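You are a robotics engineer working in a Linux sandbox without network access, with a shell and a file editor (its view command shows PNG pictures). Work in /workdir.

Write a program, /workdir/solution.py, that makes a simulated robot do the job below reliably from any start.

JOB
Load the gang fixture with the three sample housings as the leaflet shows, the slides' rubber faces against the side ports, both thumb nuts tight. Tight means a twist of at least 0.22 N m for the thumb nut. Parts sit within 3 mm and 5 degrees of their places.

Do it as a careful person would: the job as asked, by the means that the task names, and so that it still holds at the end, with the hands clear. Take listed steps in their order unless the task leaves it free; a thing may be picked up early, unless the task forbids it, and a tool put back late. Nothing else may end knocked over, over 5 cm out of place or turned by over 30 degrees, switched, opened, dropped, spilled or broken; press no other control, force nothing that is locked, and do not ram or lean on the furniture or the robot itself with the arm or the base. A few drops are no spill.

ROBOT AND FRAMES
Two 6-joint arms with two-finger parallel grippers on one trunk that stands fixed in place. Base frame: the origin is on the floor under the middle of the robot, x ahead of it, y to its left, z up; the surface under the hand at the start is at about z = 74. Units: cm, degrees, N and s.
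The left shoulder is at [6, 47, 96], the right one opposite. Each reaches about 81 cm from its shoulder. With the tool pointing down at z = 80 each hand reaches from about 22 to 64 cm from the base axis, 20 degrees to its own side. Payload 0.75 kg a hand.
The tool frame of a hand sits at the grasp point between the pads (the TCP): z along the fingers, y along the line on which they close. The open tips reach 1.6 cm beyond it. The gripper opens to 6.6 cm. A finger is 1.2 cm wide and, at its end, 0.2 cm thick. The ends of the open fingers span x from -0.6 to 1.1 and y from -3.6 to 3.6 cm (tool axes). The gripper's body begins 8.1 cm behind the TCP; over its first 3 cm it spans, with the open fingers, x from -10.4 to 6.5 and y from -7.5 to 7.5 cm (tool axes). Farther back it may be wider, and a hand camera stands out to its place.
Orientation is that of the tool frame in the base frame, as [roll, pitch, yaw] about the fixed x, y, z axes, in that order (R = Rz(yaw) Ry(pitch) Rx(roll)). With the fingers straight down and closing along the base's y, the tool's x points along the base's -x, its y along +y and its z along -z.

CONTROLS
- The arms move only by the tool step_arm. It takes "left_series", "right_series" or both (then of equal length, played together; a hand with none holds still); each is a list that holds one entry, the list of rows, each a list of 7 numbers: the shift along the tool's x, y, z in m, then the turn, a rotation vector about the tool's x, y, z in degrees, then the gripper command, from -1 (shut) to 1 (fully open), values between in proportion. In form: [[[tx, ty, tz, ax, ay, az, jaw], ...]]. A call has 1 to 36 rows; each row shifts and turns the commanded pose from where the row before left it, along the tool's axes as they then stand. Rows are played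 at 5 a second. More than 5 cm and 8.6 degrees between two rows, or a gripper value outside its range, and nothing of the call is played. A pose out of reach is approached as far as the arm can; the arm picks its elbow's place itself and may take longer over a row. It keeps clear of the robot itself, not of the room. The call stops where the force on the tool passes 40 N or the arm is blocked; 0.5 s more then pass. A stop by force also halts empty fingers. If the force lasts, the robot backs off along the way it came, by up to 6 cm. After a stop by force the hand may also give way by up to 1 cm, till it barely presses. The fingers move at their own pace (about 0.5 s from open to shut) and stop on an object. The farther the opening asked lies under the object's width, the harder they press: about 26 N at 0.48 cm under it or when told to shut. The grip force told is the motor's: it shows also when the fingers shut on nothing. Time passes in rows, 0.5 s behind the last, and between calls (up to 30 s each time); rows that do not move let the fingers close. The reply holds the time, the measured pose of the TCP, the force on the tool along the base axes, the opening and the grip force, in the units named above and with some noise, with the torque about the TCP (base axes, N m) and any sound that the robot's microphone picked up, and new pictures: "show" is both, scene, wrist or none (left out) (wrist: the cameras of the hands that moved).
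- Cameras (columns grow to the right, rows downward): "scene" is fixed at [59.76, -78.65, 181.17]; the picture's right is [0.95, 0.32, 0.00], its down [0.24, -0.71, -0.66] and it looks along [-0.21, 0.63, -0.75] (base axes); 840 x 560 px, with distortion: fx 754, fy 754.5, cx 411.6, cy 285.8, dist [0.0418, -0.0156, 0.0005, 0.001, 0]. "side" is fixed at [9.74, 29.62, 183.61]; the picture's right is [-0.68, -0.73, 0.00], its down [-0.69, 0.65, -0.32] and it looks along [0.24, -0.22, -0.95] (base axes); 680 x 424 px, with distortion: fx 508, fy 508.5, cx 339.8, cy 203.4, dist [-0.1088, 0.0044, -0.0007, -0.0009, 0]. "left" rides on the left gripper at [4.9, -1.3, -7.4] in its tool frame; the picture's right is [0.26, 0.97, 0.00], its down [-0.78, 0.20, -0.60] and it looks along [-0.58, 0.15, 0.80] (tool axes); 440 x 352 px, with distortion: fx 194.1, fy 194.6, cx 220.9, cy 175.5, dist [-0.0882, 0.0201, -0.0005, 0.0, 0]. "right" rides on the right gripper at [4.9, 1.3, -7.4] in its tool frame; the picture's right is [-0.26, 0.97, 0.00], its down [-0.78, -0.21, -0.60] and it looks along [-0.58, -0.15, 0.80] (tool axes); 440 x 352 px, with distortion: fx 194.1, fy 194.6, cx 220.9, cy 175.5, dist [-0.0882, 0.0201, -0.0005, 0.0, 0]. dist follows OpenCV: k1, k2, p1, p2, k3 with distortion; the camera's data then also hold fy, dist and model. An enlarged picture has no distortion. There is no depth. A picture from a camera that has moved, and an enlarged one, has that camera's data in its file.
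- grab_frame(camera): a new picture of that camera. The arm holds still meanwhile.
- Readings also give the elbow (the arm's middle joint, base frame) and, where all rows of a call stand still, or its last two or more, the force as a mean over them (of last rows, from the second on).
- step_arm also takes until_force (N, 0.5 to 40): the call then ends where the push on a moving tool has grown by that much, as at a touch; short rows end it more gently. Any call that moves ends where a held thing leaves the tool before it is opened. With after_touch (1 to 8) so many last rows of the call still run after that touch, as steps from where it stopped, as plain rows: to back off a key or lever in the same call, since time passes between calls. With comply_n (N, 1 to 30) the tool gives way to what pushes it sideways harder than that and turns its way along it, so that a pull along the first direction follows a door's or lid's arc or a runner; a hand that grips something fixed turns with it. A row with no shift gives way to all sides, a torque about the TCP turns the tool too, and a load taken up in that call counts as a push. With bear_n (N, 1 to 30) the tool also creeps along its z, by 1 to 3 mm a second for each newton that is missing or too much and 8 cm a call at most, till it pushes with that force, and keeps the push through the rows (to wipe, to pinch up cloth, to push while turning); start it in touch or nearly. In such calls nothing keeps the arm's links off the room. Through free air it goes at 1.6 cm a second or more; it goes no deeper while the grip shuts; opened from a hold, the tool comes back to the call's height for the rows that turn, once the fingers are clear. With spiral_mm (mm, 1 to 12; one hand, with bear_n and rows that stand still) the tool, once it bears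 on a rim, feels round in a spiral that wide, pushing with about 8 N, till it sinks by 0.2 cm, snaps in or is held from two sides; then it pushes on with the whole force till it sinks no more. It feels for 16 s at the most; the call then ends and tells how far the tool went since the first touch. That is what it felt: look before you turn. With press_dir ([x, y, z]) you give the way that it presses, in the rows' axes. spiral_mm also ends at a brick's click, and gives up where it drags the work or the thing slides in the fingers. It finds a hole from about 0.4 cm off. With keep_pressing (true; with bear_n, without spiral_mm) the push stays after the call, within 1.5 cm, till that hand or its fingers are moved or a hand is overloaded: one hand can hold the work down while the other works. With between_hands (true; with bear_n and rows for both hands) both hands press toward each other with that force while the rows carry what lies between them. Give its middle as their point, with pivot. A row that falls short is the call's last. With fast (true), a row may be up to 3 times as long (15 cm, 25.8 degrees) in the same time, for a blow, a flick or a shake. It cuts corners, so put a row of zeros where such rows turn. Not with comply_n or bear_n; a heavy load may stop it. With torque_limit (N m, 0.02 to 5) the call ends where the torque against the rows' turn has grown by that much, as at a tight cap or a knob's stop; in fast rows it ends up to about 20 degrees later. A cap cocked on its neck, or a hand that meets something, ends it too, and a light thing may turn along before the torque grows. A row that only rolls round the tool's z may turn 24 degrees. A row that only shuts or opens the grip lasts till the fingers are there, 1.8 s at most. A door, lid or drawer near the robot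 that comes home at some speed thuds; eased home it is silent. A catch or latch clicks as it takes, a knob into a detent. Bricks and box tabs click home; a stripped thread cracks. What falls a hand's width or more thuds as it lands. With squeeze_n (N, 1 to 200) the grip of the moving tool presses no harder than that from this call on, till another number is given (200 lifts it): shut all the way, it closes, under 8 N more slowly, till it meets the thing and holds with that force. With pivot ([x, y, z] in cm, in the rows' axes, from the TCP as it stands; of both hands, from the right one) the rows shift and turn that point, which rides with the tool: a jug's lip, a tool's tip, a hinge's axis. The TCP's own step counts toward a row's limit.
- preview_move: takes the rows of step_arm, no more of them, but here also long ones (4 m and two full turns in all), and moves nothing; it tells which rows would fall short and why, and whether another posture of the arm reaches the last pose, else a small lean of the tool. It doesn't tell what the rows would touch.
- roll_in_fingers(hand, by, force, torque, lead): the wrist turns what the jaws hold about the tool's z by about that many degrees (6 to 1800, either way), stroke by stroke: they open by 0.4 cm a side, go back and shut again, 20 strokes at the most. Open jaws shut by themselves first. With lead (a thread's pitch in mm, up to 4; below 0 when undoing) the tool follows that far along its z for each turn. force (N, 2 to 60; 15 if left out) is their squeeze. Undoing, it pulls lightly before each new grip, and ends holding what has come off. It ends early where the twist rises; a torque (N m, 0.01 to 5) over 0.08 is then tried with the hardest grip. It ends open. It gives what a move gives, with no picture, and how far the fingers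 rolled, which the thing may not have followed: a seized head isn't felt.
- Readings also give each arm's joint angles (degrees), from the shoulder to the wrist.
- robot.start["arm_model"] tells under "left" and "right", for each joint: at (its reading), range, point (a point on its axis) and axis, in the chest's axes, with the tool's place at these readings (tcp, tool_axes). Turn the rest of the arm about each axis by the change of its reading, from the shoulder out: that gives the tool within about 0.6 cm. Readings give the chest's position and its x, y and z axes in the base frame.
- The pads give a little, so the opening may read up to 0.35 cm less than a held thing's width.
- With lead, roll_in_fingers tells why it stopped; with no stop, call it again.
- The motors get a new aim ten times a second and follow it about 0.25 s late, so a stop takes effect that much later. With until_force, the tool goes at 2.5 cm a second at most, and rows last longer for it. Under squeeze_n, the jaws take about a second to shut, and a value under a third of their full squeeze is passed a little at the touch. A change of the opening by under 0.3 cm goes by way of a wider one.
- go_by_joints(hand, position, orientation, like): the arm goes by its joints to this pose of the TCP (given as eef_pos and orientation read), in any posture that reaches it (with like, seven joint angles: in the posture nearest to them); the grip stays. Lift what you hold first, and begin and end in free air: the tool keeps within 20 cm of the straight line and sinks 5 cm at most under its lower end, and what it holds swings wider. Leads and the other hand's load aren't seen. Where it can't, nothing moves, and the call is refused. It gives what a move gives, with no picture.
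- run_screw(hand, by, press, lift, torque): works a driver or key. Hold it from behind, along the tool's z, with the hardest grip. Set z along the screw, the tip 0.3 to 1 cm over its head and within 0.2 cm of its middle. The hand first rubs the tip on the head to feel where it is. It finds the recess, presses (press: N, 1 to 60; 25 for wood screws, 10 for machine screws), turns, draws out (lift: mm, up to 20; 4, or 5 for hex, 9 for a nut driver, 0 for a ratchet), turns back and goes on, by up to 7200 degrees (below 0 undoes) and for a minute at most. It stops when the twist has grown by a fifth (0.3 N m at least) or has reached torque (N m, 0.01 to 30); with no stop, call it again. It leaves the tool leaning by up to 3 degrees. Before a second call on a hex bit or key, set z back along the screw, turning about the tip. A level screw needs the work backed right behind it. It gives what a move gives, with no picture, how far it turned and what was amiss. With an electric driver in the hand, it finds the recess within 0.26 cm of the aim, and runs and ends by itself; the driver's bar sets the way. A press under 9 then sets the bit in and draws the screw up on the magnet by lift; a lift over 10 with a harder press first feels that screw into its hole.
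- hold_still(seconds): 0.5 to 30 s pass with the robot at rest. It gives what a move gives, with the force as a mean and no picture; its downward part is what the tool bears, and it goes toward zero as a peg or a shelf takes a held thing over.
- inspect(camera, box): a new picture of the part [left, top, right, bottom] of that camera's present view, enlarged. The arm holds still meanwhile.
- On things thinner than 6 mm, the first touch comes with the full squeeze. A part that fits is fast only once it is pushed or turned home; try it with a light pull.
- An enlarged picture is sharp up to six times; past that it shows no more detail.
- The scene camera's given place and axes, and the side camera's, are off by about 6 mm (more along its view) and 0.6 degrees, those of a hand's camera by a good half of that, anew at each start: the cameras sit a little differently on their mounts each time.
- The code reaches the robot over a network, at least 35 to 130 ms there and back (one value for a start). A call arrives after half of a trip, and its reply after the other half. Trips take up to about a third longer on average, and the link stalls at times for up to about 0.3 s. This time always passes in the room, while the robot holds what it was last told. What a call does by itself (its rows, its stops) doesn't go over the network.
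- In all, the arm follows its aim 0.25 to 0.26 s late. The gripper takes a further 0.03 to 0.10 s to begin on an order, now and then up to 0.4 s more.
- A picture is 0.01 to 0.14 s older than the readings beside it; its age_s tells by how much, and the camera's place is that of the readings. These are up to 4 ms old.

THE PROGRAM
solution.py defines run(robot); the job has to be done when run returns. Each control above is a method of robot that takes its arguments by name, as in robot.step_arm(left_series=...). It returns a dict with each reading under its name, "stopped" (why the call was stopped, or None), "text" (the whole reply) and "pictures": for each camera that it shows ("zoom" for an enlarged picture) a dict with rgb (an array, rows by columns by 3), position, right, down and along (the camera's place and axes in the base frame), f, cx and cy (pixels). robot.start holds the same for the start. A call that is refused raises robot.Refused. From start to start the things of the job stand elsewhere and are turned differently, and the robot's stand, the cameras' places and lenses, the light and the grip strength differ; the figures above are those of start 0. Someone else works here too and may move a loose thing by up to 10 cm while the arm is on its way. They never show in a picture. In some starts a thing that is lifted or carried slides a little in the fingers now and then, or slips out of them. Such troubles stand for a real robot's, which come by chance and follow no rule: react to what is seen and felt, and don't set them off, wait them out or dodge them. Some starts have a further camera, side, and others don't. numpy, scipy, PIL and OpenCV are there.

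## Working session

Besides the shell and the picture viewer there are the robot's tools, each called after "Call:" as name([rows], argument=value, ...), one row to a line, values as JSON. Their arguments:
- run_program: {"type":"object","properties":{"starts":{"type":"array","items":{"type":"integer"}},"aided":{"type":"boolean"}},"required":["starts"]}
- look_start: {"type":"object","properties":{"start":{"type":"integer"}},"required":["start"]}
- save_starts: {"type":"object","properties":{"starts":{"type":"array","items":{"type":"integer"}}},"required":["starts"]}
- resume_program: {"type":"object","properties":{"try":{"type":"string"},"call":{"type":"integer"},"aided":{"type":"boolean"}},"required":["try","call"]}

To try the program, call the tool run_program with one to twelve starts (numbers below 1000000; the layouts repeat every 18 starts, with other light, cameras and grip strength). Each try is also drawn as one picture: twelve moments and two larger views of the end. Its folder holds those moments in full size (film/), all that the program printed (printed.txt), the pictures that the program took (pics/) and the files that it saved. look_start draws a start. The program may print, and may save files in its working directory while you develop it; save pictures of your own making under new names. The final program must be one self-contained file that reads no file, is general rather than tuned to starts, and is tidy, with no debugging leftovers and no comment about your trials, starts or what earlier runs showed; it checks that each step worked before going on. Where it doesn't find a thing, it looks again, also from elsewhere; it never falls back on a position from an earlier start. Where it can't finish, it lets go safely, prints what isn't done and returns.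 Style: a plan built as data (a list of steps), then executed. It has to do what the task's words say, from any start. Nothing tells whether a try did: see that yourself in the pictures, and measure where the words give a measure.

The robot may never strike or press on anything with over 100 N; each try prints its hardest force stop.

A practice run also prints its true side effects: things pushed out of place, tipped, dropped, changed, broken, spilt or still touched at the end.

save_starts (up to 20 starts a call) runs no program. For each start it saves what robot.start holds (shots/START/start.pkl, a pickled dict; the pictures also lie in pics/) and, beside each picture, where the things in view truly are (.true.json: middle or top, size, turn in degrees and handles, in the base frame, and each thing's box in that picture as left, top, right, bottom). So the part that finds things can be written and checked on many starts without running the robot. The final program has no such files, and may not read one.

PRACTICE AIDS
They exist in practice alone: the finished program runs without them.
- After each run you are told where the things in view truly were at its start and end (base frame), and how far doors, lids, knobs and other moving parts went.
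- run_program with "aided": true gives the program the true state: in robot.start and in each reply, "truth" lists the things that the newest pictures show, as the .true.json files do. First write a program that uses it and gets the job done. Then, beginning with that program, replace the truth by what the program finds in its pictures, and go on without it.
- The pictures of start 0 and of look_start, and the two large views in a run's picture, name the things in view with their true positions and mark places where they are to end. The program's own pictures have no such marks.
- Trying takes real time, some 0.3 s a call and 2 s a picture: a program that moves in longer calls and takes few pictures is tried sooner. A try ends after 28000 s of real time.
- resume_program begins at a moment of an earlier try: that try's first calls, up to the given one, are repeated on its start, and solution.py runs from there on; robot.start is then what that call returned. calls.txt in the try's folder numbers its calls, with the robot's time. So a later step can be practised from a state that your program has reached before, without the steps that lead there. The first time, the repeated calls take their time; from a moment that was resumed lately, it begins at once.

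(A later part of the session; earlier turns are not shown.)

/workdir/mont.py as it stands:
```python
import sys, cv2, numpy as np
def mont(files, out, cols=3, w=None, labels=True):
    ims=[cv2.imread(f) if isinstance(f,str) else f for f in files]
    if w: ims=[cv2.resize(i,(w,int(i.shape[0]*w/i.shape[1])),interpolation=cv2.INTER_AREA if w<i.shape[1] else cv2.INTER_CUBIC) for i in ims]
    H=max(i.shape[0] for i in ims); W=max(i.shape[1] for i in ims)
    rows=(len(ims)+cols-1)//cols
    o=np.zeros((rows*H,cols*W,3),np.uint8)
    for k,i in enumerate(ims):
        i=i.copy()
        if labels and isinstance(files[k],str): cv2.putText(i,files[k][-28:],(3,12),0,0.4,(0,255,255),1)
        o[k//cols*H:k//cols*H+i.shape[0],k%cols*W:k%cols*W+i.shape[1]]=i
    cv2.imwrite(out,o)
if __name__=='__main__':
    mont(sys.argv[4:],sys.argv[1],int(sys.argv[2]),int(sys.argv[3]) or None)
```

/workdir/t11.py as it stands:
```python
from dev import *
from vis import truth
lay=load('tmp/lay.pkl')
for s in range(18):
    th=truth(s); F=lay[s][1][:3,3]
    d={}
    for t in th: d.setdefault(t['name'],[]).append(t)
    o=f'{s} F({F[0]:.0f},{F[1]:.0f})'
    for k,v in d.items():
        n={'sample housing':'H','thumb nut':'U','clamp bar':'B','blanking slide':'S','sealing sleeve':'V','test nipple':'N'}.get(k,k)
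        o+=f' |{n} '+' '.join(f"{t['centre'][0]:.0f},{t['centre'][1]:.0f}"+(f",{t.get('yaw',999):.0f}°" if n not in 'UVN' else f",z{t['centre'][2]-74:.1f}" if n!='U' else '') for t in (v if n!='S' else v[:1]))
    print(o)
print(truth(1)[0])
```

```bash
cd /workdir && cat src/b_fit.py
```

```text
# ---------------------------------------------------------------- bodies, pictures and model fitting

def box_corners(x, y, z):
    return np.array([[a, b, c] for a in x for b in y for c in z], float)


class Bulk:
    """A set of convex bodies, each given by its bounding planes and a sphere around it."""

    SIDES = 16

    def __init__(self, hulls=()):
        self.planes = np.zeros((len(hulls), self.SIDES, 4))
        self.middles, self.radii = np.zeros((len(hulls), 3)), np.zeros(len(hulls))
        for k, corners in enumerate(hulls):
            planes = np.unique(ConvexHull(corners).equations.round(4), axis=0)
            self.planes[k] = np.resize(planes, (self.SIDES, 4))
            self.middles[k] = (corners.min(0) + corners.max(0)) / 2
            self.radii[k] = np.linalg.norm(corners - self.middles[k], axis=1).max()

    @staticmethod
    def of(planes, middles, radii):
        bulk = Bulk()
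        bulk.planes, bulk.middles, bulk.radii = planes, middles, radii
        return bulk

    def at(self, T):
        return Bulk.of(self.planes @ inverse(T), apply(T, self.middles), self.radii)

    def __add__(self, other):
        return Bulk.of(np.vstack([self.planes, other.planes]), np.vstack([self.middles, other.middles]),
                       np.r_[self.radii, other.radii])

    def hides(self, eye, points, skin=0.02):
        """Which points lie behind one of the bodies as seen from the eye."""
        rays, towards = points - eye, self.middles - eye
        along = np.clip(unit(rays) @ towards.T, 0, np.linalg.norm(rays, axis=1, keepdims=True))
        point, body = np.nonzero((towards ** 2).sum(1) - along ** 2 < self.radii ** 2)
        start = (self.planes @ np.r_[eye, 1] + skin)[body]
        rate = (self.planes[body, :, :3] @ rays[point, :, None])[..., 0] + 1e-12
        at = -start / rate
        through = np.where(rate < 0, at, 0).max(1, initial=0) < np.where(rate > 0, at, 1).min(1, initial=1)
        return np.bincount(point[through], minlength=len(points)) > 0

    def gaps(self, points, limit):
        """Each point's distance from the bodies, at most limit; negative inside."""
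        low, high = points.min(0) - limit, points.max(0) + limit
        near = np.nonzero(np.linalg.norm(self.middles - np.clip(self.middles, low, high), axis=1) < self.radii)[0]
        middles = self.middles[near]
        apart = (points ** 2).sum(1)[:, None] - 2 * points @ middles.T + (middles ** 2).sum(1)
        point, body = np.nonzero(apart < (self.radii[near] + limit) ** 2)
        planes = self.planes[near[body]]
        gaps = np.full(len(points), float(limit))
        np.minimum.at(gaps, point, ((planes[..., :3] @ points[point, :, None])[..., 0] + planes[..., 3]).max(1))
        return gaps


class View:
    """A picture with its camera; T is the camera's pose (x right, y down, z along)."""

    def __init__(self, picture):
        u, _, vt = np.linalg.svd(np.array([picture["right"], picture["down"], picture["along"]], float).T)
        self.T = pose(picture["position"], u @ vt)
        self.rgb = np.asarray(picture["rgb"])
        self.size = np.array(self.rgb.shape[1::-1])
        self.f = np.array([picture["f"], picture.get("fy", picture["f"])], float)
        self.centre = np.array([picture["cx"], picture["cy"]], float) - PIXEL_ORIGIN
        self.dist = np.array(picture.get("dist", [0] * 5), float)
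        self.blockers = Bulk()
        self.blurred = {}

    @property
    def eye(self):
        return self.T[:3, 3]

    def project(self, points):
        c = (np.asarray(points, float) - self.eye) @ self.T[:3, :3]
        depth = np.maximum(c[..., 2], 1e-3)
        x, y = c[..., 0] / depth, c[..., 1] / depth
        k1, k2, p1, p2, k3 = self.dist
        r = np.minimum(x * x + y * y, 3.0)
        g = 1 + r * (k1 + r * (k2 + r * k3))
        flat = np.stack([x * g + 2 * p1 * x * y + p2 * (r + 2 * x * x),
                         y * g + p1 * (r + 2 * y * y) + 2 * p2 * x * y], -1)
        return flat * self.f + self.centre

    def inside(self, pixels, margin=0):
        return ((pixels >= margin) & (pixels <= self.size - 1 - margin)).all(-1)

    def rays(self, pixels):
        pixels = np.asarray(pixels, float)
        flat = ((pixels - self.centre) / self.f).reshape(-1, 1, 2)
        flat = cv2.undistortPoints(flat, np.eye(3), self.dist).reshape(pixels.shape)
        return unit(np.concatenate([flat, np.ones_like(flat[..., :1])], -1) @ self.T[:3, :3].T)

    def on_level(self, pixels, z):
        rays = self.rays(pixels)
        return self.eye + rays * (z - self.eye[2]) / np.minimum(rays[..., 2:], -1e-3)

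    def sees(self, points, margin=3):
        points = np.atleast_2d(points)
        seen = self.inside(self.project(points), margin)
        seen[seen] = ~self.blockers.hides(self.eye, points[seen])
        return seen

    def pixel_size(self, point):
        return max(float((point - self.eye) @ self.T[:3, 2]), 4.0) / self.f[0]

    def edge_peaks(self, pixels, normals, reach, scale, count=5):
        """Offsets along the normals at which the picture has edges, and how clear these are (0 to 1)."""
        if scale not in self.blurred:
            image = cv2.GaussianBlur(np.log(self.rgb.astype(np.float32) + 18), (0, 0), 0.8 * scale)
            thin = image[::scale, ::scale][::3]
            noise = np.percentile(np.sqrt(((thin[:, 2:] - thin[:, :-2]) ** 2).mean(-1)), 45)
            self.blurred[scale] = image, max(float(noise), 0.004 * np.sqrt(scale))
        image, noise = self.blurred[scale]
        steps = np.arange(-reach - 2, reach + 3)
        at = pixels[:, None] + scale * steps[:, None] * normals[:, None]
        along = scale * normals[:, None, ::-1] * [1.5, -1.5]
        profile = sum(sample(image, at + k * along) for k in (-1, 0, 1)) / 3
        size = np.sqrt(((profile[:, 2:] - profile[:, :-2]) ** 2).mean(-1)) / noise
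        left, mid, right = size[:, :-2], size[:, 1:-1], size[:, 2:]
        peak = (mid >= left) & (mid > right) & (mid > 1.8)
        offsets = steps[2:-2] + np.where(peak, 0.5 * (left - right) / np.minimum(left - 2 * mid + right, -1e-6), 0)
        merits = np.where(peak, mid / (mid + 5), 0)
        best = np.argsort(-merits, 1)[:, :count]
        return np.take_along_axis(offsets, best, 1), np.take_along_axis(merits, best, 1)


def sample(image, pixels):
    pixels = np.asarray(pixels, np.float32)
    grid = pixels.reshape(len(pixels), -1, 2)
    values = cv2.remap(image, grid, None, cv2.INTER_LINEAR, borderMode=cv2.BORDER_REPLICATE)
    return values.reshape(pixels.shape[:-1] + image.shape[2:])


class Shape:
    """Edges and bulk of a rigid thing in its own frame."""

    def __init__(self):
        self.lines, self.rings, self.cones, self.hulls = [], [], [], []

    @cached_property
    def bulk(self):
        return Bulk(self.hulls)

    @cached_property
    def corners(self):
        return np.vstack(self.hulls or [np.reshape(self.lines, (-1, 3))])

    @cached_property
    def middle(self):
        return (self.corners.min(0) + self.corners.max(0)) / 2

    def body(self, corners):
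        self.hulls.append(np.asarray(corners, float))
        return self

    def outline(self, corners, closed=True):
        corners = np.asarray(corners, float)
        self.lines += list(zip(corners, np.roll(corners, -1, 0)))[:len(corners) - (not closed)]
        return self

    def prism(self, face, sweep, edges=True):
        face = np.asarray(face, float)
        if edges:
            self.outline(face).outline(face + sweep)
            self.lines += list(zip(face, face + sweep))
        return self.body(np.vstack([face, face + sweep]))

    def box(self, x, y, z, edges=True):
        face = [[x[0], y[0], z[0]], [x[1], y[0], z[0]], [x[1], y[1], z[0]], [x[0], y[1], z[0]]]
        return self.prism(face, UP * (z[1] - z[0]), edges)

    def ring(self, centre, radius, axis=UP):
        self.rings.append((np.asarray(centre, float), radius, align(UP, axis)))
        return self

    def rounding(self, origin, radius, span, axis, facing):
        """A rounded edge: the quarter of a cylinder around the direction facing."""
        base = np.asarray(origin, float) + np.multiply(axis, span[0])
        self.cones.append((base, radius, radius, span[1] - span[0], align(UP, axis), unit(facing)))
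        return self

    def lathe(self, origin, profile, axis=UP, rings=None):
        """A turned body; profile lists (radius, height) from one end on, rings those that show as edges."""
        origin, axis, R = np.asarray(origin, float), np.asarray(axis, float), align(UP, axis)
        around = circle(14) @ R.T
        for k in range(len(profile)) if rings is None else rings:
            self.ring(origin + axis * profile[k][1], profile[k][0], axis)
        for (r0, h0), (r1, h1) in zip(profile, profile[1:]):
            if h1 - h0 > 1e-3:
                self.cones.append((origin + axis * h0, r0, r1, h1 - h0, R, None))
                self.body(np.vstack([origin + axis * h0 + r0 * around, origin + axis * h1 + r1 * around]))
        return self

    def edges(self, eye, spacing):
        """Points on the edges and outlines, with their tangents."""
        lines = list(self.lines)
        for base, r0, r1, height, R, facing in self.cones:
            e = R.T @ (eye - base)
            reach = (r0 + (r1 - r0) * e[2] / height) / max(np.hypot(e[0], e[1]), 1e-6)
            for side in (-1, 1) if abs(reach) < 0.97 else ():
                a = np.arctan2(e[1], e[0]) + side * np.arccos(reach)
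                out = R @ [np.cos(a), np.sin(a), 0]
                if facing is None or out @ facing > 0.7:
                    lines.append((base + r0 * out, base + r1 * out + R[:, 2] * height))
        lines = np.reshape(lines, (-1, 2, 3))
        spans = lines[:, 1] - lines[:, 0]
        counts = (np.linalg.norm(spans, axis=1) / spacing + 0.2).astype(int)
        line = np.repeat(np.arange(len(lines)), counts)
        shares = (np.arange(len(line)) - (np.cumsum(counts) - counts)[line] + 0.5) / counts[line]
        points, tangents = [lines[line, 0] + spans[line] * shares[:, None]], [unit(spans)[line]]
        for centre, radius, R in self.rings:
            around = circle(max(10, int(2 * np.pi * radius / spacing)))
            points.append(centre + radius * around @ R.T)
            tangents.append(np.cross(UP, around) @ R.T)
        return np.vstack(points), np.vstack(tangents)

    def visible_edges(self, view, T, step):
        """Edge points (own frame) that the view shows about step pixels apart, their pixels and normals."""
        eye = apply(inverse(T), view.eye)
        points, tangents = self.edges(eye, step * view.pixel_size(apply(T, self.middle)))
        keep = view.sees(apply(T, points))
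        keep[keep] = ~self.bulk.hides(eye, points[keep])
        points, tangents = points[keep], tangents[keep]
        pixels = view.project(apply(T, points))
        along = unit(view.project(apply(T, points + 0.01 * tangents)) - pixels)
        return points, pixels, along[:, ::-1] * [1, -1]


class Fit:
    """A shape's fitted pose, the information that the pictures gave on it, and the share of edges found."""

    def __init__(self, T, centre, information, share, count):
        self.T, self.centre, self.information, self.share, self.count = T, centre, information, share, count


def edge_rows(view, shape, T, centre, step):
    """A shape's visible edge pixels, their normals, and how a twist about centre moves them along these."""
    points, pixels, normals = shape.visible_edges(view, T, step)
    points = apply(T, points)
    slopes = ((view.project(points + 0.01 * np.eye(3)[:, None]) - pixels) * normals).sum(-1).T / 0.01
    return pixels, normals, np.hstack([slopes, np.radians(np.cross(points - centre, slopes))])


def settle(J, offsets, merits, prior, bias, starts, widths):
    """From each start, pull the model's edges onto the nearest edges found; gives the best outcome."""
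    squares = (J[:, :, None] * J[:, None]).reshape(len(J), 36)
    steps = starts
    for width in widths:
        miss = offsets.T[:, None].astype(np.float32) - (steps @ J.T).astype(np.float32)
        pulls = (merits.T[:, None].astype(np.float32) * np.exp(-0.5 * (miss / float(width)) ** 2)) ** 2 + 1e-12
        total = pulls.sum(0)
        weights, aims = np.sqrt(total), (pulls * miss).sum(0) / total + steps @ J.T
        quality = weights.sum(1) / 4 - 0.5 * ((steps + bias) @ prior * (steps + bias)).sum(1)
        keep = np.argsort(-quality)[:max(4, int(0.7 * len(steps)))]
        weights, aims = weights[keep] / (2 * width) ** 2, aims[keep]
        information = (weights @ squares).reshape(-1, 6, 6)
        steps = np.linalg.solve(information + prior, ((weights * aims) @ J - prior @ bias)[..., None])[..., 0]
    return steps[0], information[0]


def fit_shape(views, shape, T0, spread, centre=None, start=None, tries=60):
    """Move a shape from T0 till its edges lie on those of the pictures.

    spread gives the expected errors of T0 as a twist about centre: six deviations or a covariance.
    """
    centre = apply(T0, shape.middle) if centre is None else centre
    spread = np.asarray(spread, float)
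    prior = np.diag(spread ** -2.0) if spread.ndim == 1 else np.linalg.inv(spread)
    T, doubt = (T0, np.linalg.inv(prior)) if start is None else (start, np.linalg.inv(prior) / 25)
    random, failed = np.random.default_rng(0), Fit(T0, centre, np.zeros((6, 6)), 0.0, 0)
    J = np.vstack([edge_rows(view, shape, T, centre, 8)[2] for view in views])
    if len(J) < 4:
        return failed
    scale = 2 ** int(np.clip(np.log2(np.sqrt((J @ doubt * J).sum(1).mean()) / 2.5 + 1e-6), 0, 3))
    stages = [(scale, 12)] + [(scale >> k, 7) for k in range(1, 4) if scale >> k] + [(1, 5), (1, 2)]
    for number, (scale, reach) in enumerate(stages):
        bias = twist_between(T0, T, centre)
        rows = [(view, *edge_rows(view, shape, T, centre + bias[:3], 4 * scale)) for view in views]
        rows = [(J / scale, *view.edge_peaks(pixels, normals, reach, scale, min(reach, 5)))
                for view, pixels, normals, J in rows if len(J)]
        if not rows:
            return failed
        J, offsets, merits = (np.vstack(part) for part in zip(*rows))
        starts, widths = np.zeros((1, 6)), (1.0, 0.8, 0.7, 0.6, 0.6)
        if reach > 2:
            if number:
                doubt = np.linalg.inv(prior + J.T @ J / len(J) * (6 / reach) ** 2)
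            starts = np.vstack([starts, random.normal(size=(tries, 6)) @ np.linalg.cholesky(doubt).T])
            widths = np.geomspace(0.25 * reach, 0.8, 9)
        few = slice(None, None, 1 + len(J) // 450 if reach > 2 else 1)
        step, information = settle(J[few], offsets[few], merits[few], prior, bias, starts, widths)
        T = twisted(T, step, centre + bias[:3])
    on_edge = ((np.abs(offsets - (J @ step)[:, None]) < 1.1) & (merits > 0.33)).any(1)
    return Fit(T, centre, information, float(on_edge.mean()), int(on_edge.sum()))
```

```bash
cd /workdir && cat src/c_models.py src/e_arm.py dev.py vis.py
```

```text
# ---------------------------------------------------------------- the things of the job (cm)

X, Y = np.eye(3)[:2]
PLATE = 1.2
NESTS = (9.0, 0.0, -9.0)
STUDS = (15.5, -15.5)
PORT_X = -1.03
STUD_TOP = PLATE + 13.28
PORT = np.array([0.53, 0.0, 7.93])


def fixture_shape():
    """Origin under the plate's middle; the slots lie toward +x."""
    s, h = Shape(), PLATE
    s.box((-9, 9), (-18, 18), (0, h))
    s.outline([[-8.79, -5.53, h], [-7.46, -5.53, h], [-7.46, 5.53, h], [-8.79, 5.53, h]])
    for x, y, _ in box_corners((-7.5, 7.5), (-16.5, 16.5), (0,)):
        s.ring([x, y, h + 0.03], 0.43)
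    for y in STUDS:
        s.lathe([PORT_X, y, h], [(0.8, 0), (0.8, 10.98), (0.4, 10.98), (0.4, 13.13), (0.28, 13.28)], rings=(1, 4))
    for y in NESTS:
        for k in (-1, 1):
            wall = (3.61, 0), (3.61, 2.55), (2.99, 2.55), (2.72, 2.26), (2.72, 0)
            s.prism([[-7.14, y + k * a, h + b] for a, b in wall], 12.82 * X)
            guide = (3.61, 0), (3.61, 4.75), (2.53, 4.75), (2.26, 4.39), (2.26, 0)
            s.prism([[5.99, y + k * a, h + b] for a, b in guide], 1.28 * X)
        for half, wall in ((2.72, ((-7.14, 0), (-7.14, 1.62), (-6.58, 1.62), (-6.27, 1.26), (-6.27, 0))),
                           (3.61, ((5.68, 0), (5.68, 2.84), (5.95, 3.39), (5.99, 3.39), (5.99, 0))),
                           (3.61, ((8.09, 0), (8.09, 6.53), (7.58, 6.53), (7.27, 6.04), (7.27, 0)))):
            s.prism([[a, y - half, h + b] for a, b in wall], 2 * half * Y)
        s.box((-6.27, 5.68), (y - 2.72, y + 2.72), (h, h + 0.6), edges=False)
        s.box((0.68, 5.68), (y - 2.72, y + 2.72), (h, h + 2.13), edges=False)
        s.outline([[0.68, y - 2.72, h + 2.13], [0.68, y + 2.72, h + 2.13]], closed=False)
    return s


def housing_shape():
    """Origin under the middle; the side port points along +x."""
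    s = Shape()
    s.lathe(PORT * X, [(1.42, 6.2), (1.42, PORT[2])], rings=(1,)).ring(PORT, 1.15)
    tube = [(1.11, 1.85), (1.8, 3.51), (1.8, 6.93), (1.93, 6.93), (1.93, 7.4)]
    s.lathe(6.93 * UP, tube, X, rings=(3, 4)).ring([7.4, 0, 6.93], 1.49, X)
    s.body(np.vstack([box_corners((-4.7, -1.04), (-1.2, 1.2), (6.2, 8.05)),
                      box_corners((-4.7, -1.4), (-1.54, 1.54), (6.2, 8.05)),
                      box_corners((-4.7, -1.4), (-1.2, 1.2), (8.41,))]))
    s.rounding([-1.5, 0, 7.95], 0.46, (-1.08, 1.08), Y, [1, 0, 1])
    s.box((-7.36, -4.75), (-1.27, 1.27), (6.68, 9.15)).box((-7.36, -4.75), (-1.76, 1.76), (1.43, 6.68))
    s.lathe([-4.5, 0, 9.6], [(0.72, -1.1), (0.72, -0.7)], Y)
    s.ring([-4.5, -1.1, 9.6], 0.35, Y).ring([-4.5, -0.7, 9.6], 0.35, Y)
    s.box((-4.75, 2.29), (-2.03, 2.03), (3.17, 6.27), edges=False)
    s.outline([[-4.75, -2.03, 6.27], [2.29, -2.03, 6.27], [2.29, 2.03, 6.27], [-4.75, 2.03, 6.27]], closed=False)
    base = [[x, k * y, 1.6] for k in (-1, 1) for x, y in ((-4.6, 2.55), (6.5, 2.55), (7.13, 1.95))]
    s.prism(base, 1.57 * UP, edges=False).box((-4.0, 0.0), (-2.55, 2.55), (0, 1.6), edges=False)
    for k in (-1, 1):
        s.rounding([0, 1.08 * k, 7.95], 0.46, (-4.5, -1.5), X, [0, k, 1])
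        s.rounding([-1.5, 1.08 * k, 0], 0.46, (6.2, 7.95), UP, [1, k, 0])
        for x0, x1, y, z in ((2.29, 5.9, 1.88, 6.27), (-3.8, 0, 2.55, 0), (1.8, 6.5, 2.55, 1.75), (-3.8, 6.5, 2.55, 3.17)):
            s.outline([[x0, k * y, z], [x1, k * y, z]], closed=False)
    for z in (1.75, 3.17):
        s.outline([[7.13, -1.95, z], [7.13, 1.95, z]], closed=False)
    return s


def slide_shape():
    """Origin under the middle; the rubber faces -x."""
    return Shape().box((-0.6, 0.6), (-2.19, 2.19), (0, 10.6)).ring([-0.64, 0, 7.0], 2.1, X)


def sleeve_shape():
    profile = [(0.9, 0), (1.1, 0.4), (1.1, 0.84), (1.4, 0.84), (1.4, 1.78), (1.33, 1.85)]
    return Shape().lathe([0, 0, 0], profile, rings=(0, 3, 4)).ring(1.85 * UP, 0.75).ring(-0.001 * UP, 0.58)


def nipple_shape():
    profile = [(0.4, 0), (0.56, 0.35), (0.56, 1.21), (1.1, 1.21), (1.1, 2.5), (0.5, 2.5), (0.5, 3.2), (0.3, 3.7)]
    return Shape().lathe([0, 0, 0], profile, rings=(0, 3, 4)).ring(3.7 * UP, 0.2)


def nut_shape():
    profile = [(0.82, 0), (0.82, 0.6), (1.65, 0.6), (1.62, 1.8)]
    return Shape().lathe([0, 0, 0], profile, rings=(0, 2, 3)).ring(1.8 * UP, 0.43)


def bar_shape():
    """Origin under the middle; the length lies along y."""
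    s = Shape().box((-1.5, 1.5), (-17, 17), (0, 1.2))
    for y, z, _ in box_corners(NESTS + STUDS, (0, 1.2), (0,)):
        s.ring([0, y, z], 0.48 if y in STUDS else 0.65)
    return s


def finger_shape():
    """The edges of the open fingers, in the tool frame."""
    s = Shape()
    for k in (-1, 1):
        for line in (((1.55, 3.58, -2.0), (0.82, 3.3, 1.62), (-0.19, 3.3, 1.62), (-1.58, 3.62, -3.0)),
                     ((0.8, 3.55, -2.55), (0.39, 3.3, -0.33), (-0.5, 3.54, -3.0)),
                     ((0.82, 3.41, 1.62), (1.6, 4.82, -2.0))):
            s.outline(np.multiply(line, [1, k, 1]), closed=False)
    return s


# ---------------------------------------------------------------- the arms

class Trouble(Exception):
    """A step did not go as it should."""


class Linkage:
    """An arm's kinematics. The joints are: swing, shoulder, elbow, forearm roll, wrist pitch, tool roll.

    The readings are off from the truth; `errors` holds the present estimate of that: six joint offsets,
    a twist of the arm's base and a twist of its tool.
    """

    UPPER, FORE, HAND, CRANK = 30.594, 30.0, 19.97, 11.31
    LOW = np.array([-150, -100, 22, -150, 16, -170])
    HIGH = np.array([150, 67, 150, 150, 122, 170])
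    DOUBT = np.r_[[2.5] * 6, 2.5, 2.5, 0.6, 0.3, 0.3, 0.3, [0.12] * 3, [0.4] * 3]

    def __init__(self, side):
        self.side, self.sign = side, (-1 if side == "left" else 1)
        self.shoulder = np.array([6.0, -47.0 * self.sign, 96.0])
        self.errors, self.doubt = np.zeros(18), np.diag(self.DOUBT ** 2)

    def read_pose(self, q):
        """The tool pose that the robot reads at these joint readings."""
        q = np.moveaxis(q, -1, 0)
        swing = rot_z(q[0])
        upper, fore = swing @ rot_y(q[1] + self.CRANK), swing @ rot_y(q[1] + q[2])
        R = fore @ rot_z(q[3]) @ rot_y(q[4]) @ rot_z(q[5])
        return pose(self.shoulder + (self.UPPER * upper + self.FORE * fore + self.HAND * R)[..., 2], R)

    def solve(self, T):
        wrist = T[..., :3, 3] - self.HAND * T[..., :3, 2] - self.shoulder
        span = np.linalg.norm(wrist, axis=-1)
        bend = np.arccos(np.clip((span ** 2 - self.UPPER ** 2 - self.FORE ** 2) / (2 * self.UPPER * self.FORE), -1, 1))
        lean = np.arccos(wrist[..., 2] / span) - np.arctan2(np.sin(bend), self.UPPER / self.FORE + np.cos(bend))
        swing, lean, bend = np.degrees([np.arctan2(wrist[..., 1], wrist[..., 0]), lean, bend])
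        M = rot_y(-lean - bend) @ rot_z(-swing) @ T[..., :3, :3]
        hand = np.degrees([np.arctan2(M[..., 1, 2], M[..., 0, 2]), np.arccos(np.clip(M[..., 2, 2], -1, 1)),
                           np.arctan2(M[..., 2, 1], -M[..., 2, 0])])
        return np.stack([swing, lean - self.CRANK, bend + self.CRANK, *hand], -1)

    def ends(self, errors):
        return twisted(pose(), errors[6:12], self.shoulder), twisted(pose(), errors[12:], np.zeros(3))

    def true_pose(self, q, errors=None):
        errors = self.errors if errors is None else errors
        base, tool = self.ends(errors)
        return base @ self.read_pose(q + errors[:6]) @ tool

    def joints(self, T):
        """The joint readings at which the tool truly has these poses, and how many degrees the limits leave."""
        base, tool = self.ends(self.errors)
        q = self.solve(inverse(base) @ T @ inverse(tool)) - self.errors[:6]
        return q, np.minimum(q - self.LOW, self.HIGH - q).min(-1)


class Arm(Linkage):
    """Moves one arm. Friction gives most joints a dead band, which the aim has to cross before they follow."""

    OPEN = 6.6
    COARSE = np.array([0.16, 0.3, 0.45, 0, 0, 0.35])

    def __init__(self, robot, side):
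        super().__init__(side)
        self.robot, self.opening = robot, self.OPEN
        self.sag, self.slack = np.array([0, -0.6, -0.3, 0, 0, 0]), np.zeros(6)
        self.take(robot.start)
        self.command, self.in_step = self.read_pose(self.q), False

    def take(self, reply):
        """Joint readings, sharpened by the finer reading of the tool's place."""
        angles = np.delete(reply[self.side + "_joint angles"], 2) * [self.sign, 1, 1, self.sign, 1, self.sign]
        places = self.read_pose(angles + np.vstack([np.zeros(6), 0.01 * np.eye(6)]))[:, :3, 3]
        J = (places[1:] - places[0]).T / 0.01
        self.q = angles + J.T @ np.linalg.solve(J @ J.T + 0.02 * np.eye(3), reply[self.side + "_eef_pos"] - places[0])
        self.reply, self.width = reply, reply[self.side + "_width"]

    @property
    def tool(self):
        return self.true_pose(self.q)

    def bands(self, q):
        reach = norm((self.read_pose(q)[:3, 3] - self.shoulder)[:2])
        return np.array([0.26, 0.0135 * reach, 0.36, 0.03, 0.03, 0.2])

    def play(self, aims, **options):
        """Send the aim through these joint readings, one row each."""
        poses, jaw = self.read_pose(np.array(aims)), float(np.clip(self.opening / 3.3 - 1, -1, 1))
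        for first in range(0, len(poses), 36):
            rows = []
            for T in poses[first:first + 36]:
                step, self.command = inverse(self.command) @ T, T
                rows.append([*map(float, np.r_[step[:3, 3] / 100, turn_of(step[:3, :3])]), jaw])
            self.take(self.robot.step_arm(**{self.side + "_series": [rows]}, **options))
            if self.reply["stopped"]:
                self.command, self.in_step = self.read_pose(self.q), False
                raise Trouble(f"the {self.side} arm was stopped: {self.reply['stopped']}")
        self.aim = aims[-1]

    def synchronise(self):
        """Set the robot's own aim to a known pose; in free air only."""
        self.aim, self.slack = np.clip(self.q + self.sag, self.LOW, self.HIGH), np.zeros(6)
        self.command = self.read_pose(self.aim)
        angles = Rotation.from_matrix(self.command[:3, :3]).as_euler("xyz", degrees=True)
        self.take(self.robot.go_by_joints(hand=self.side, position=self.command[:3, 3].tolist(), orientation=angles.tolist(),
                                          like=list(self.reply[self.side + "_joint angles"])))
        self.in_step = True

    def paced(self, way, pace):
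        """Joint readings along the way, at most pace cm apart, with a gentle start and end."""
        way = np.asarray(way)
        dense = np.vstack([np.linspace(a, b, 12, endpoint=False) for a, b in zip(way, way[1:])] + [way[-1]])
        poses = self.read_pose(dense)
        turns = np.linalg.norm(np.diff(poses[:, :3, :3], axis=0), axis=(1, 2)) * np.degrees(0.5 ** 0.5)
        rows = np.maximum(np.linalg.norm(np.diff(poses[:, :3, 3], axis=0), axis=1) / pace, turns / min(6.5, 4 * pace))
        rows = np.r_[0, np.cumsum(rows + 1e-9)]
        count = int(rows[-1] + 1) + 2 * (rows[-1] > 0.8)
        speeds = np.minimum(np.minimum(np.arange(count) + 1, count - np.arange(count)) / 2, 1)
        return np.stack([np.interp(np.cumsum(speeds) / speeds.sum() * rows[-1], rows, joint) for joint in dense.T], 1)

    def follow(self, way, pace=3.0, free=True, **options):
        """Move the joints themselves, not only their aim, through these readings."""
        way = np.array([self.q, *way])
        moving = np.ptp(way, axis=0) > 0
        aims, last = [], self.q
        for q in self.paced(way, pace):
            self.slack, last = np.clip(self.slack + (q - last) / 0.15, -1, 1), q
            aims.append(np.where(moving, q + self.sag + self.slack * self.bands(q), self.aim))
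        self.play(aims, **options)
        if free:
            self.sag = self.sag + 0.65 * moving * (way[-1] - self.q)

    def glide(self, T, tip, pace=1.0, **options):
        """Take a point of the tool straight to where it lies in pose T.

        Sticky joints that have little to do are left as they are, and the wrist makes up for them.
        """
        start = self.tool
        twist = twist_between(start, T, apply(start, tip))
        shares = np.linspace(0, 1, 2 + int(norm(twist[:3])))[1:]
        poses = np.array([twisted(start, share * twist, apply(start, tip)) for share in shares])
        way, spare = self.joints(poses)
        if spare[-1] < -3:
            raise Trouble(f"the {self.side} arm does not reach that far")
        still = abs(way - self.q).max(0) < self.COARSE
        way[:, still] = self.q[still]
        for q, goal in zip(way, poses):
            places = (self.true_pose(q + np.vstack([np.zeros(6), 0.1 * np.eye(6)[3:5]])) @ np.r_[tip, 1])[:, :2]
            J = (places[1:] - places[0]).T / 0.1
            q[3:5] += J.T @ np.linalg.solve(J @ J.T + 0.002 * np.eye(2), apply(goal, tip)[:2] - places[0])
        self.follow(way, pace, **options)

    def miss(self, T, tip):
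        return apply(T, tip) - apply(self.tool, tip)

    def reach(self, T, tip=np.zeros(3), tolerance=0.06, pace=1.0):
        """Glide till the tip is within the tolerance sideways, and near in height."""
        for _ in range(6):
            self.glide(T, tip, pace)
            miss = self.miss(T, tip)
            if norm(miss[:2]) < tolerance and abs(miss[2]) < 0.2 + tolerance:
                break
import os
os.environ['OMP_NUM_THREADS']=os.environ['OPENBLAS_NUM_THREADS']='1'
from scipy.optimize import least_squares
import glob, pickle, json, time
for f in sorted(glob.glob('/workdir/src/[a-z]_*.py')): exec(compile(open(f).read(),f,'exec'))
from mont import mont
def overlay(view,shape,T,k=1,col=(0,255,0),im=None,gamma=0.6,step=2.):
    if im is None:
        im=(255*(view.rgb/255.)**gamma).astype(np.uint8)[...,::-1].copy()
        im=cv2.resize(im,None,fx=k,fy=k,interpolation=cv2.INTER_CUBIC)
    _,px,_=shape.visible_edges(view,T,step)
    for u in (px+.5)*k-.5:
        im[int(round(u[1]))%im.shape[0],int(round(u[0]))%im.shape[1]]=col
    return im
def load(p): return pickle.load(open(p,'rb'))
np.set_printoptions(precision=2,suppress=True,linewidth=170)
def bundle(make,P,free,items,reaches=(6,4,3,2,2),psig=0.15,step=4.,verbose=True):
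    """items: dicts with view,T,sig ; refines P (dict) and the poses."""
    P=dict(P); P00=dict(P)
    for it in items: it.setdefault('T0',it['T'].copy()); it.setdefault('tw',np.zeros(6))
    for reach in reaches:
        S=make(P); Ss=[make({**P,k:P[k]+1e-5}) for k in free]; n=len(free); N=n+6*len(items)
        blocks=[]
        for i,it in enumerate(items):
            v,T=it['view'],it['T']; eye=apply(inverse(T),v.eye); sp=step*v.pixel_size(apply(T,S.middle))*1.00137
            X,D=S.edges(eye,sp); keep=v.inside(v.project(apply(T,X)),3)
            keep[keep]=~S.bulk.hides(eye,X[keep])&~v.blockers.hides(v.eye,apply(T,X[keep]))
            px=v.project(apply(T,X[keep])); nr=unit(v.project(apply(T,(X+.01*D)[keep]))-px)[:,::-1]*[1,-1]
            J=np.zeros((len(px),n+6))
            for j,Sj in enumerate(Ss):
                Xj=Sj.edges(eye,sp)[0]
                if len(Xj)==len(X): J[:,j]=((v.project(apply(T,Xj[keep]))-px)*nr).sum(1)/1e-5
            for j in range(6): J[:,n+j]=((v.project(apply(twisted(it['T0'],it['tw']+.001*np.eye(6)[j],it['T0'][:3,3]),X[keep]))-px)*nr).sum(1)/.001
            blocks.append((np.r_[:n,n+6*i:n+6*i+6],J,*v.edge_peaks(px,nr,reach+1,1))); v.blurred={}
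            if not len(px): blocks.pop()
        pr=np.r_[np.full(n,psig),np.concatenate([it['sig'] for it in items])]**-2.
        cur=np.r_[[P[k]-P00[k] for k in free],np.concatenate([it['tw'] for it in items])]; d=np.zeros(N)
        for width in np.geomspace(.6*reach,.3*reach,4):
            H=np.diag(pr); g=-pr*cur; sh=[]
            for idx,J,off,st in blocks:
                miss=off-(J@d[idx])[:,None]; W=st*np.exp(-.5*(miss/width)**2); b=np.arange(len(J)),W.argmax(1); w=W[b]/(2*width)**2
                H[np.ix_(idx,idx)]+=J.T@(J*w[:,None]); g[idx]+=J.T@(w*off[b]); sh.append(((abs(miss[b])<1.1)&(st[b]>.33)).mean())
            d=np.linalg.solve(H,g)
        for j,k in enumerate(free): P[k]+=d[j]
        for i,it in enumerate(items): it['tw']=it['tw']+d[n+6*i:n+6*i+6]; it['T']=twisted(it['T0'],it['tw'],it['T0'][:3,3]); it['share']=sh[i]
        if verbose: print(reach,np.mean(sh))
    sd=np.sqrt(np.diag(np.linalg.inv(H)))
    print(', '.join(f'{k}={P[k]:.3f}'+(f'(?{sd[j]:.2f})' if sd[j]>.02 else '') for j,k in enumerate(free)))
    return P
import numpy as np, cv2, pickle, json, glob
from scipy.spatial.transform import Rotation as Rot
class Cam:
    def __init__(s,d):
        s.rgb=d.get('rgb'); s.p=np.array(d['position'],float)
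        R=np.array([d['right'],d['down'],d['along']],float).T
        u,_,vt=np.linalg.svd(R); s.R=u@vt
        s.K=np.array([[d['f'],0,d['cx']],[0,d.get('fy',d['f']),d['cy']],[0,0,1.]]); s.dist=np.array(d.get('dist',[0]*5),float)
    def proj(s,X):
        X=np.asarray(X,float); c=(X-s.p)@s.R; x=c[...,0]/c[...,2]; y=c[...,1]/c[...,2]
        k1,k2,p1,p2,k3=s.dist; r=x*x+y*y; g=1+k1*r+k2*r*r+k3*r**3
        return np.stack([s.K[0,0]*(x*g+2*p1*x*y+p2*(r+2*x*x))+s.K[0,2], s.K[1,1]*(y*g+p1*(r+2*y*y)+2*p2*x*y)+s.K[1,2]],-1)
    def ray(s,uv):
        uv=np.asarray(uv,float); n=cv2.undistortPoints(uv.reshape(-1,1,2),s.K,s.dist).reshape(uv.shape)
        d=np.concatenate([n,np.ones(n.shape[:-1]+(1,))],-1)@s.R.T
        return d/np.linalg.norm(d,axis=-1,keepdims=True)
    def onz(s,uv,z):
        d=s.ray(uv); return s.p+d*((z-s.p[2])/d[...,2:3])
    def ortho(s,x0,x1,y0,y1,z,k=8):
        xs=np.arange(x1,x0,-1/k); ys=np.arange(y1,y0,-1/k)
        X=np.stack(np.meshgrid(xs,ys,indexing='ij')+(np.full((len(xs),len(ys)),z),),-1)
        m=s.proj(X).astype(np.float32); return cv2.remap(s.rgb,m[...,0],m[...,1],cv2.INTER_LINEAR)
def save(n,im): cv2.imwrite(n,im[...,::-1])
def truth(s):
    th={}
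    for f in glob.glob(f'shots/{s}/pics/*.true.json'):
        for t in json.load(open(f))['things']: th[(t['name'],tuple(t['centre']))]=t
    return list(th.values())
```

```bash
cd /workdir && python t11.py; cat t10.py | head -40; cat xlib.py | head -60; cat x7.py
```

```text
0 F(47,11) |H 50,32,170° 48,44,-173° 46,54,1° |S 35,-14,-89° |V 28,-3,z0.9 29,-10,z0.9 52,-15,z0.9 |N 35,-29,z1.8 65,-12,z1.8 36,-22,z1.8 |B 34,10,-92° |U 34,35 34,46 |slide holder 40,-14,-89°
1 F(57,1) |H 67,26,-16° 61,37,-13° 57,47,174° |S 51,-24,-95° |V 52,-43,z0.9 69,-42,z0.9 37,-20,z0.9 |N 37,-6,z1.8 45,-37,z1.8 61,-19,z1.1 |B 42,0,-88° |U 41,28 46,36 |slide holder 56,-25,-95°
2 F(47,11) |H 57,34,176° 56,41,177° 42,55,174° |S 39,-15,-89° |V 64,-15,z0.9 27,-15,z0.9 33,-23,z0.9 |N 67,-26,z1.8 65,-3,z1.8 38,-31,z1.8 |B 33,1,-91° |U 34,31 34,39 |slide holder 44,-15,-89°
3 F(57,1) |H 61,23,154° 56,35,180° 64,44,-175° |S 43,-24,-81° |V 36,-8,z0.9 37,6,z0.9 36,-29,z0.9 |N 65,-23,z1.8 52,-43,z1.8 67,-38,z1.8 |B 43,1,-90° |U 38,23 43,41 |brown mailer left front ear 39,-72,999°
4 F(47,6) |H 50,30,172° 49,39,177° 41,49,-163° |S 39,-18,-83° |V 61,-30,z0.9 59,-15,z0.9 28,3,z0.9 |N 50,-26,z2.6 36,-25,z1.8 34,-29,z1.8 |B 33,9,90° |U 29,32 28,42 |slide holder 44,-18,-83°
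5 F(52,6) |H 54,31,174° 58,40,173° 48,50,-162° |S 51,-19,-85° |V 54,-39,z0.9 40,-20,z0.9 34,-35,z0.9 |N 44,-29,z1.8 35,-17,z1.8 64,-2,z1.8 |B 33,7,-82° |U 38,28 36,38 |nipple holder 54,-27,-90°
6 F(47,21) |H 53,45,170° 50,55,174° 39,65,-18° |S 37,-5,-81° |V 41,-17,z0.9 61,-18,z0.9 37,-23,z0.9 |N 31,0,z1.8 61,-9,z1.8 62,6,z1.8 |B 25,2,-85° |U 27,30 36,47 |slide holder 42,-4,-81°
7 F(57,1) |H 71,22,169° 62,31,175° 61,42,160° |S 52,-22,-92° |V 39,-41,z0.9 46,-18,z0.9 46,-35,z0.9 |N 46,-22,z1.8 37,-30,z1.8 38,-17,z1.8 |B 41,5,97° |U 41,27 40,42 |slide holder 57,-22,-92°
8 F(47,11) |H 45,35,-174° 46,46,180° 46,56,-173° |S 46,-12,-99° |V 36,-26,z0.9 54,-33,z0.9 63,6,z0.9 |N 49,-29,z1.8 40,-12,z1.8 38,-21,z1.8 |B 30,-5,79° |U 31,28 32,50 |slide holder 51,-13,-99°
9 F(47,11) |H 55,34,-177° 48,48,171° 44,57,-6° |S 41,-14,-90° |V 60,3,z0.9 33,-19,z0.9 57,-12,z0.9 |N 39,-32,z1.8 62,-26,z1.8 60,8,z1.1 |B 30,6,-82° |U 34,32 33,38 |slide holder 46,-13,-90°
10 F(52,6) |H 50,30,-169° 57,39,176° 55,50,-178° |S 37,-18,-100° |V 40,-29,z0.9 30,9,z0.9 31,-14,z0.9 |N 31,-20,z1.8 58,-38,z1.8 66,-6,z1.8 |B 36,8,-93° |U 34,30 36,41 |slide holder 42,-18,-100°
11 F(57,1) |H 56,24,-157° 59,34,177° 61,46,180° |S 54,-24,-97° |V 48,-42,z0.9 44,-27,z0.9 72,-18,z0.9 |N 58,-43,z1.8 37,-22,z1.8 72,-23,z1.8 |B 39,6,-94° |U 48,36 40,34
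12 F(43,4) |H 50,30,-178° 52,39,178° 47,49,-6° |S 37,-20,-83° |V 54,-17,z0.9 63,-22,z0.9 30,-13,z0.9 |N 29,-34,z1.8 28,-28,z1.8 34,-34,z1.8 |B 24,15,-73° |U 37,34 27,37 |slide holder 42,-19,-83°
13 F(47,11) |H 48,33,141° 54,48,-170° 46,57,-170° |S 40,-12,-92° |V 28,-8,z0.9 30,-17,z0.9 59,-10,z0.9 |N 59,-21,z1.8 62,6,z1.8 62,1,z1.8 |B 30,14,-99° |U 34,34 28,46 |slide holder 45,-12,-92°
14 F(57,1) |H 56,25,-174° 63,34,177° 57,43,177° |S 48,-25,-85° |V 59,-39,z0.9 35,-20,z0.9 37,-1,z0.9 |N 40,-24,z1.8 64,-24,z1.8 46,-35,z1.8 |B 43,-1,-90° |U 37,27 44,39 |slide holder 53,-24,-85°
15 F(47,11) |H 48,34,176° 50,43,-172° 38,53,171° |S 43,-13,-86° |V 65,-10,z0.9 43,-34,z0.9 29,-13,z0.9 |N 37,-17,z1.8 31,0,z1.8 60,-6,z1.8 |B 35,22,-87° |U 28,35 30,43 |slide holder 48,-13,-86°
16 F(47,11) |H 49,33,-18° 51,44,179° 68,49,147° |S 45,-14,-84° |V 50,-33,z0.9 70,-17,z0.9 37,-14,z0.9 |N 33,-9,z1.8 32,-14,z1.8 38,-23,z1.8 |B 25,12,-91° |U 32,24 29,37 |slide holder 49,-14,-84°
17 F(42,6) |H 44,31,-175° 48,39,177° 55,49,155° |S 40,-20,-82° |V 35,-33,z0.9 61,-21,z0.9 61,-26,z0.9 |N 29,-21,z1.9 52,-9,z1.8 32,-20,z1.1 |B 23,7,-80° |U 28,32 31,40 |slide holder 44,-19,-82°
{'name': 'sample housing', 'centre': [67.3, 25.6, 79.2], 'size': [14.8, 5.2, 10.4], 'yaw': -16.0, 'tilt': 0, 'foot_top_z': [74.0, 84.4], 'box': [229, 210, 271, 263]}
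from housing import *
from vis import truth
SX=fixture_shape(); SH=housing_shape(); SB=bar_shape(); SS=slide_shape(); out={}; ims=[]
for s in range(18):
    st=load(f'shots/{s}/start.pkl'); v=View(st['pictures']['scene']); th=truth(s)
    # camera correction from truth
    W=Shape(); 
    for t in th:
        S={'sample housing':SH,'clamp bar':SB,'blanking slide':SS}.get(t['name'])
        if S is None: continue
        T=pose([*t['centre'][:2],t['foot_top_z'][0]],rot_z(t['yaw']+(180 if S is SH else 90)))
        W.lines+=[(apply(T,a),apply(T,b)) for a,b in S.lines]; W.hulls+=[apply(T,h) for h in S.hulls]; W.rings+=[(apply(T,c),r,T[:3,:3]@R) for c,r,R in S.rings]
        W.cones+=[(apply(T,b),r0,r1,h,T[:3,:3]@R,None if f is None else T[:3,:3]@f) for b,r0,r1,h,R,f in S.cones]
    f=fit_shape([v],W,pose(),[.5,.5,.5,.45,.45,.45],centre=v.eye,tries=200); v.T=inverse(f.T)@v.T
    best=None
    for x,y in((47,11),(57,1),(47,21),(47,5),(41,11),(52,6)):
        T=shiftsearch(v,SX,pose([x,y,74]),30); T=pose(v.on_level(v.project(T[:3,3]),74))
        g=fit_shape([v],SX,T,[.5,.5,.05,.05,.05,2],tries=40)
        if best is None or g.share>best.share: best=g
    out[s]=(v.T,best.T); print(s,round(f.share,2),round(best.share,2),best.T[:3,3],round(heading(best.T[:3,0]),1),st['pictures']['scene']['position'].round(0),'side' in st['pictures'] and st['pictures']['side']['position'].round(0))
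    xs=np.arange(45,-28,-1/4.); ys=np.arange(55,-60,-1/4.); P=np.stack(np.meshgrid(xs,ys,indexing='ij')+(np.zeros((len(xs),len(ys))),),-1)
    im=sample(v.rgb,v.project(apply(best.T,P)))[...,::-1].copy(); cv2.putText(im,str(s),(3,20),0,.7,(0,0,255),2); ims.append(im)
pickle.dump(out,open('tmp/lay.pkl','wb')); mont(ims,'tmp/a.png',4)
import numpy as np, pickle, time, cv2
from scipy.spatial.transform import Rotation as Rot
def R_of(rpy): return Rot.from_euler('xyz', rpy, degrees=True).as_matrix()
def rv(v): return Rot.from_rotvec(np.radians(v)).as_matrix()
def rz(a):
    c,s=np.cos(np.radians(a)),np.sin(np.radians(a)); return np.array([[c,-s,0],[s,c,0],[0,0,1.]])
def ry(a):
    c,s=np.cos(np.radians(a)),np.sin(np.radians(a)); return np.array([[c,0,s],[0,1.,0],[-s,0,c]])
def rx(a):
    c,s=np.cos(np.radians(a)),np.sin(np.radians(a)); return np.array([[1.,0,0],[0,c,-s],[0,s,c]])
def tool(az,tilt,roll=0): return rz(az)@ry(180-tilt)@rz(roll)
L1,L2,L3,OFF=30.594,30.0,19.97,11.31
def sh(side): return np.array([6,47. if side=='left' else -47.,96])
def fk(side,q):
    A=rz(q[0]); F=A@ry(q[1]+q[2]); R=F@rz(q[3])@ry(q[4])@rz(q[5])
    return sh(side)+L1*(A@ry(q[1]+OFF))[:,2]+L2*F[:,2]+L3*R[:,2],R
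def ik(side,p,R,near=None,maxd=60.3):
    w=p-L3*R[:,2]-sh(side); d=np.linalg.norm(w)
    if d>maxd: return None
    az=np.degrees(np.arctan2(w[1],w[0])); e=np.degrees(np.arccos((d*d-L1*L1-L2*L2)/(2*L1*L2)))
    u=np.degrees(np.arctan2(np.hypot(w[0],w[1]),w[2])-np.arccos((d*d+L1*L1-L2*L2)/(2*L1*d)))
    M=(rz(az)@ry(u+e)).T@R
    q=np.array([az,u-OFF,e+OFF,*np.degrees([np.arctan2(M[1,2],M[0,2]),np.arccos(M[2,2]),np.arctan2(M[2,1],-M[2,0])])])
    if abs(q[5])>170 or q[4]>122 or q[4]<12 or q[1]>68 or abs(q[3])>120: return None
    return q
def qread(r,side):
    j=r[side+'_joint angles']; s=-1 if side=='left' else 1
    return np.array([s*j[0],j[1],j[3],s*j[4],j[5],s*j[6]])
LOG=[]
def slim(r): return {k:v for k,v in r.items() if k not in('pictures','text')}
class Arm:
    def __init__(s, robot, side):
        s.robot=robot; s.side=side; s.upd(robot.start); s.cp=s.p.copy(); s.cR=s.R.copy(); s.jaw=1.
    def upd(s,r):
        s.r=r; s.p=np.array(r[s.side+'_eef_pos']); s.R=R_of(r[s.side+'_orientation']); s.q=qread(r,s.side)
    def play(s,poses,tag='',**kw):
        rows=[]; q0=s.q
        for p,R in poses:
            rows.append([float(x) for x in (*(s.cR.T@(p-s.cp)/100),*np.degrees(Rot.from_matrix(s.cR.T@R).as_rotvec()),s.jaw)]); s.cp,s.cR=p,R
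        for i in range(0,len(rows),36):
            r=s.robot.step_arm(**{s.side+'_series':[rows[i:i+36]]},**kw)
            if r['stopped']: break
        s.upd(r); qc=ik(s.side,s.cp,s.cR,maxd=61)
        print(s.side[0],tag,'t',r['t'],'p',np.round(s.p,2),'err',np.round(s.p-s.cp,2),'dq',None if qc is None else np.round(s.q-qc,1),'F',r[s.side+'_contact_force'],'w',r[s.side+'_width'],r['stopped'] or '')
        LOG.append(dict(kind='move',side=s.side,cp=s.cp.copy(),cR=s.cR.copy(),q0=q0,r=slim(r),tag=tag))
        return r
    def goq(s,q,tag='',**kw):
        q0=ik(s.side,s.cp,s.cR,maxd=61); n=1
        while True:
            P=[fk(s.side,q0+(q-q0)*k/n) for k in range(n+1)]
            if all(np.linalg.norm(a[0]-b[0])<4 and np.degrees(Rot.from_matrix(a[1].T@b[1]).magnitude())<8.2 for a,b in zip(P,P[1:])): break
            n+=1
        return s.play(P[1:],tag,**kw)
    def go(s,p,R=None,step=2.,tag='',pad=0,**kw):
        R=s.cR if R is None else R; p=np.array(p,float)
        w=Rot.from_matrix(s.cR.T@R).as_rotvec()
        n=max(1,int(np.ceil(max(np.linalg.norm(p-s.cp)/step,np.degrees(np.linalg.norm(w))/7))))
        return s.play([(s.cp+(p-s.cp)*k/n,s.cR@Rot.from_rotvec(w*k/n).as_matrix()) for k in range(1,n+1)]+[(p,R)]*pad,tag,**kw)
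    def zoom(s,box,tag=''):
        r=s.robot.inspect(camera=s.side,box=[int(b) for b in box]); LOG.append(dict(kind='pic',side=s.side,tag=tag,pic=r['pictures']['zoom'],r=slim(s.r),truth=r.get('truth'),zoom=True)); return r
import pickle
def tool(az,tilt,roll=0): return rot_z(az)@rot_y(180-tilt)@rot_z(roll)
def run(robot):
    L=[]; rng=np.random.default_rng(int(robot.start['left_eef_pos'][0]*100))
    l,a=Arm(robot,'left'),Arm(robot,'right')
    l.synchronise(); a.synchronise()
    l.follow([l.joints(pose([26,36,108],tool(0,0)))[0]])
    tip=np.array([0,0,1.])
    for trial in range(14):
        while True:
            p=np.array([rng.uniform(30,58),rng.uniform(-35,10),92]); az=heading(p-a.shoulder)
            T=pose(p,tool(az+rng.uniform(-45,45),rng.uniform(0,40),rng.uniform(-30,30)))
            q,sp=a.joints(shifted(T,[0,0,4]))
            if sp>2 and (q[2]<50 or trial%3==0): break
        a.follow([q]); 
        def rec(tag,T): L.append((trial,tag,a.miss(T,tip)*10,turn_of(T[:3,:3]@a.tool[:3,:3].T),a.q,a.sag,a.reply['t']))
        rec('transit',shifted(T,[0,0,4]))
        G=shifted(T,[0,0,1.3]); a.glide(G,tip); rec('upper',G)
        G=shifted(T,[0,0,.4])
        for k in range(6):
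            a.glide(G,tip,.5); rec('gate%d'%k,G); m=a.miss(G,tip)
            if norm(m[:2])<.06 and abs(m[2])<.26: break
        G=shifted(T,[0,0,-.3]); a.glide(G,tip,.4); rec('engage',G)
        G=shifted(T,[0,0,-1.8]); a.glide(G,tip,.6); rec('seat',G)
        G=shifted(T,[0,0,-1.]); a.glide(G,tip,.6); rec('up',G)
    pickle.dump(L,open('servo.pkl','wb'))
```

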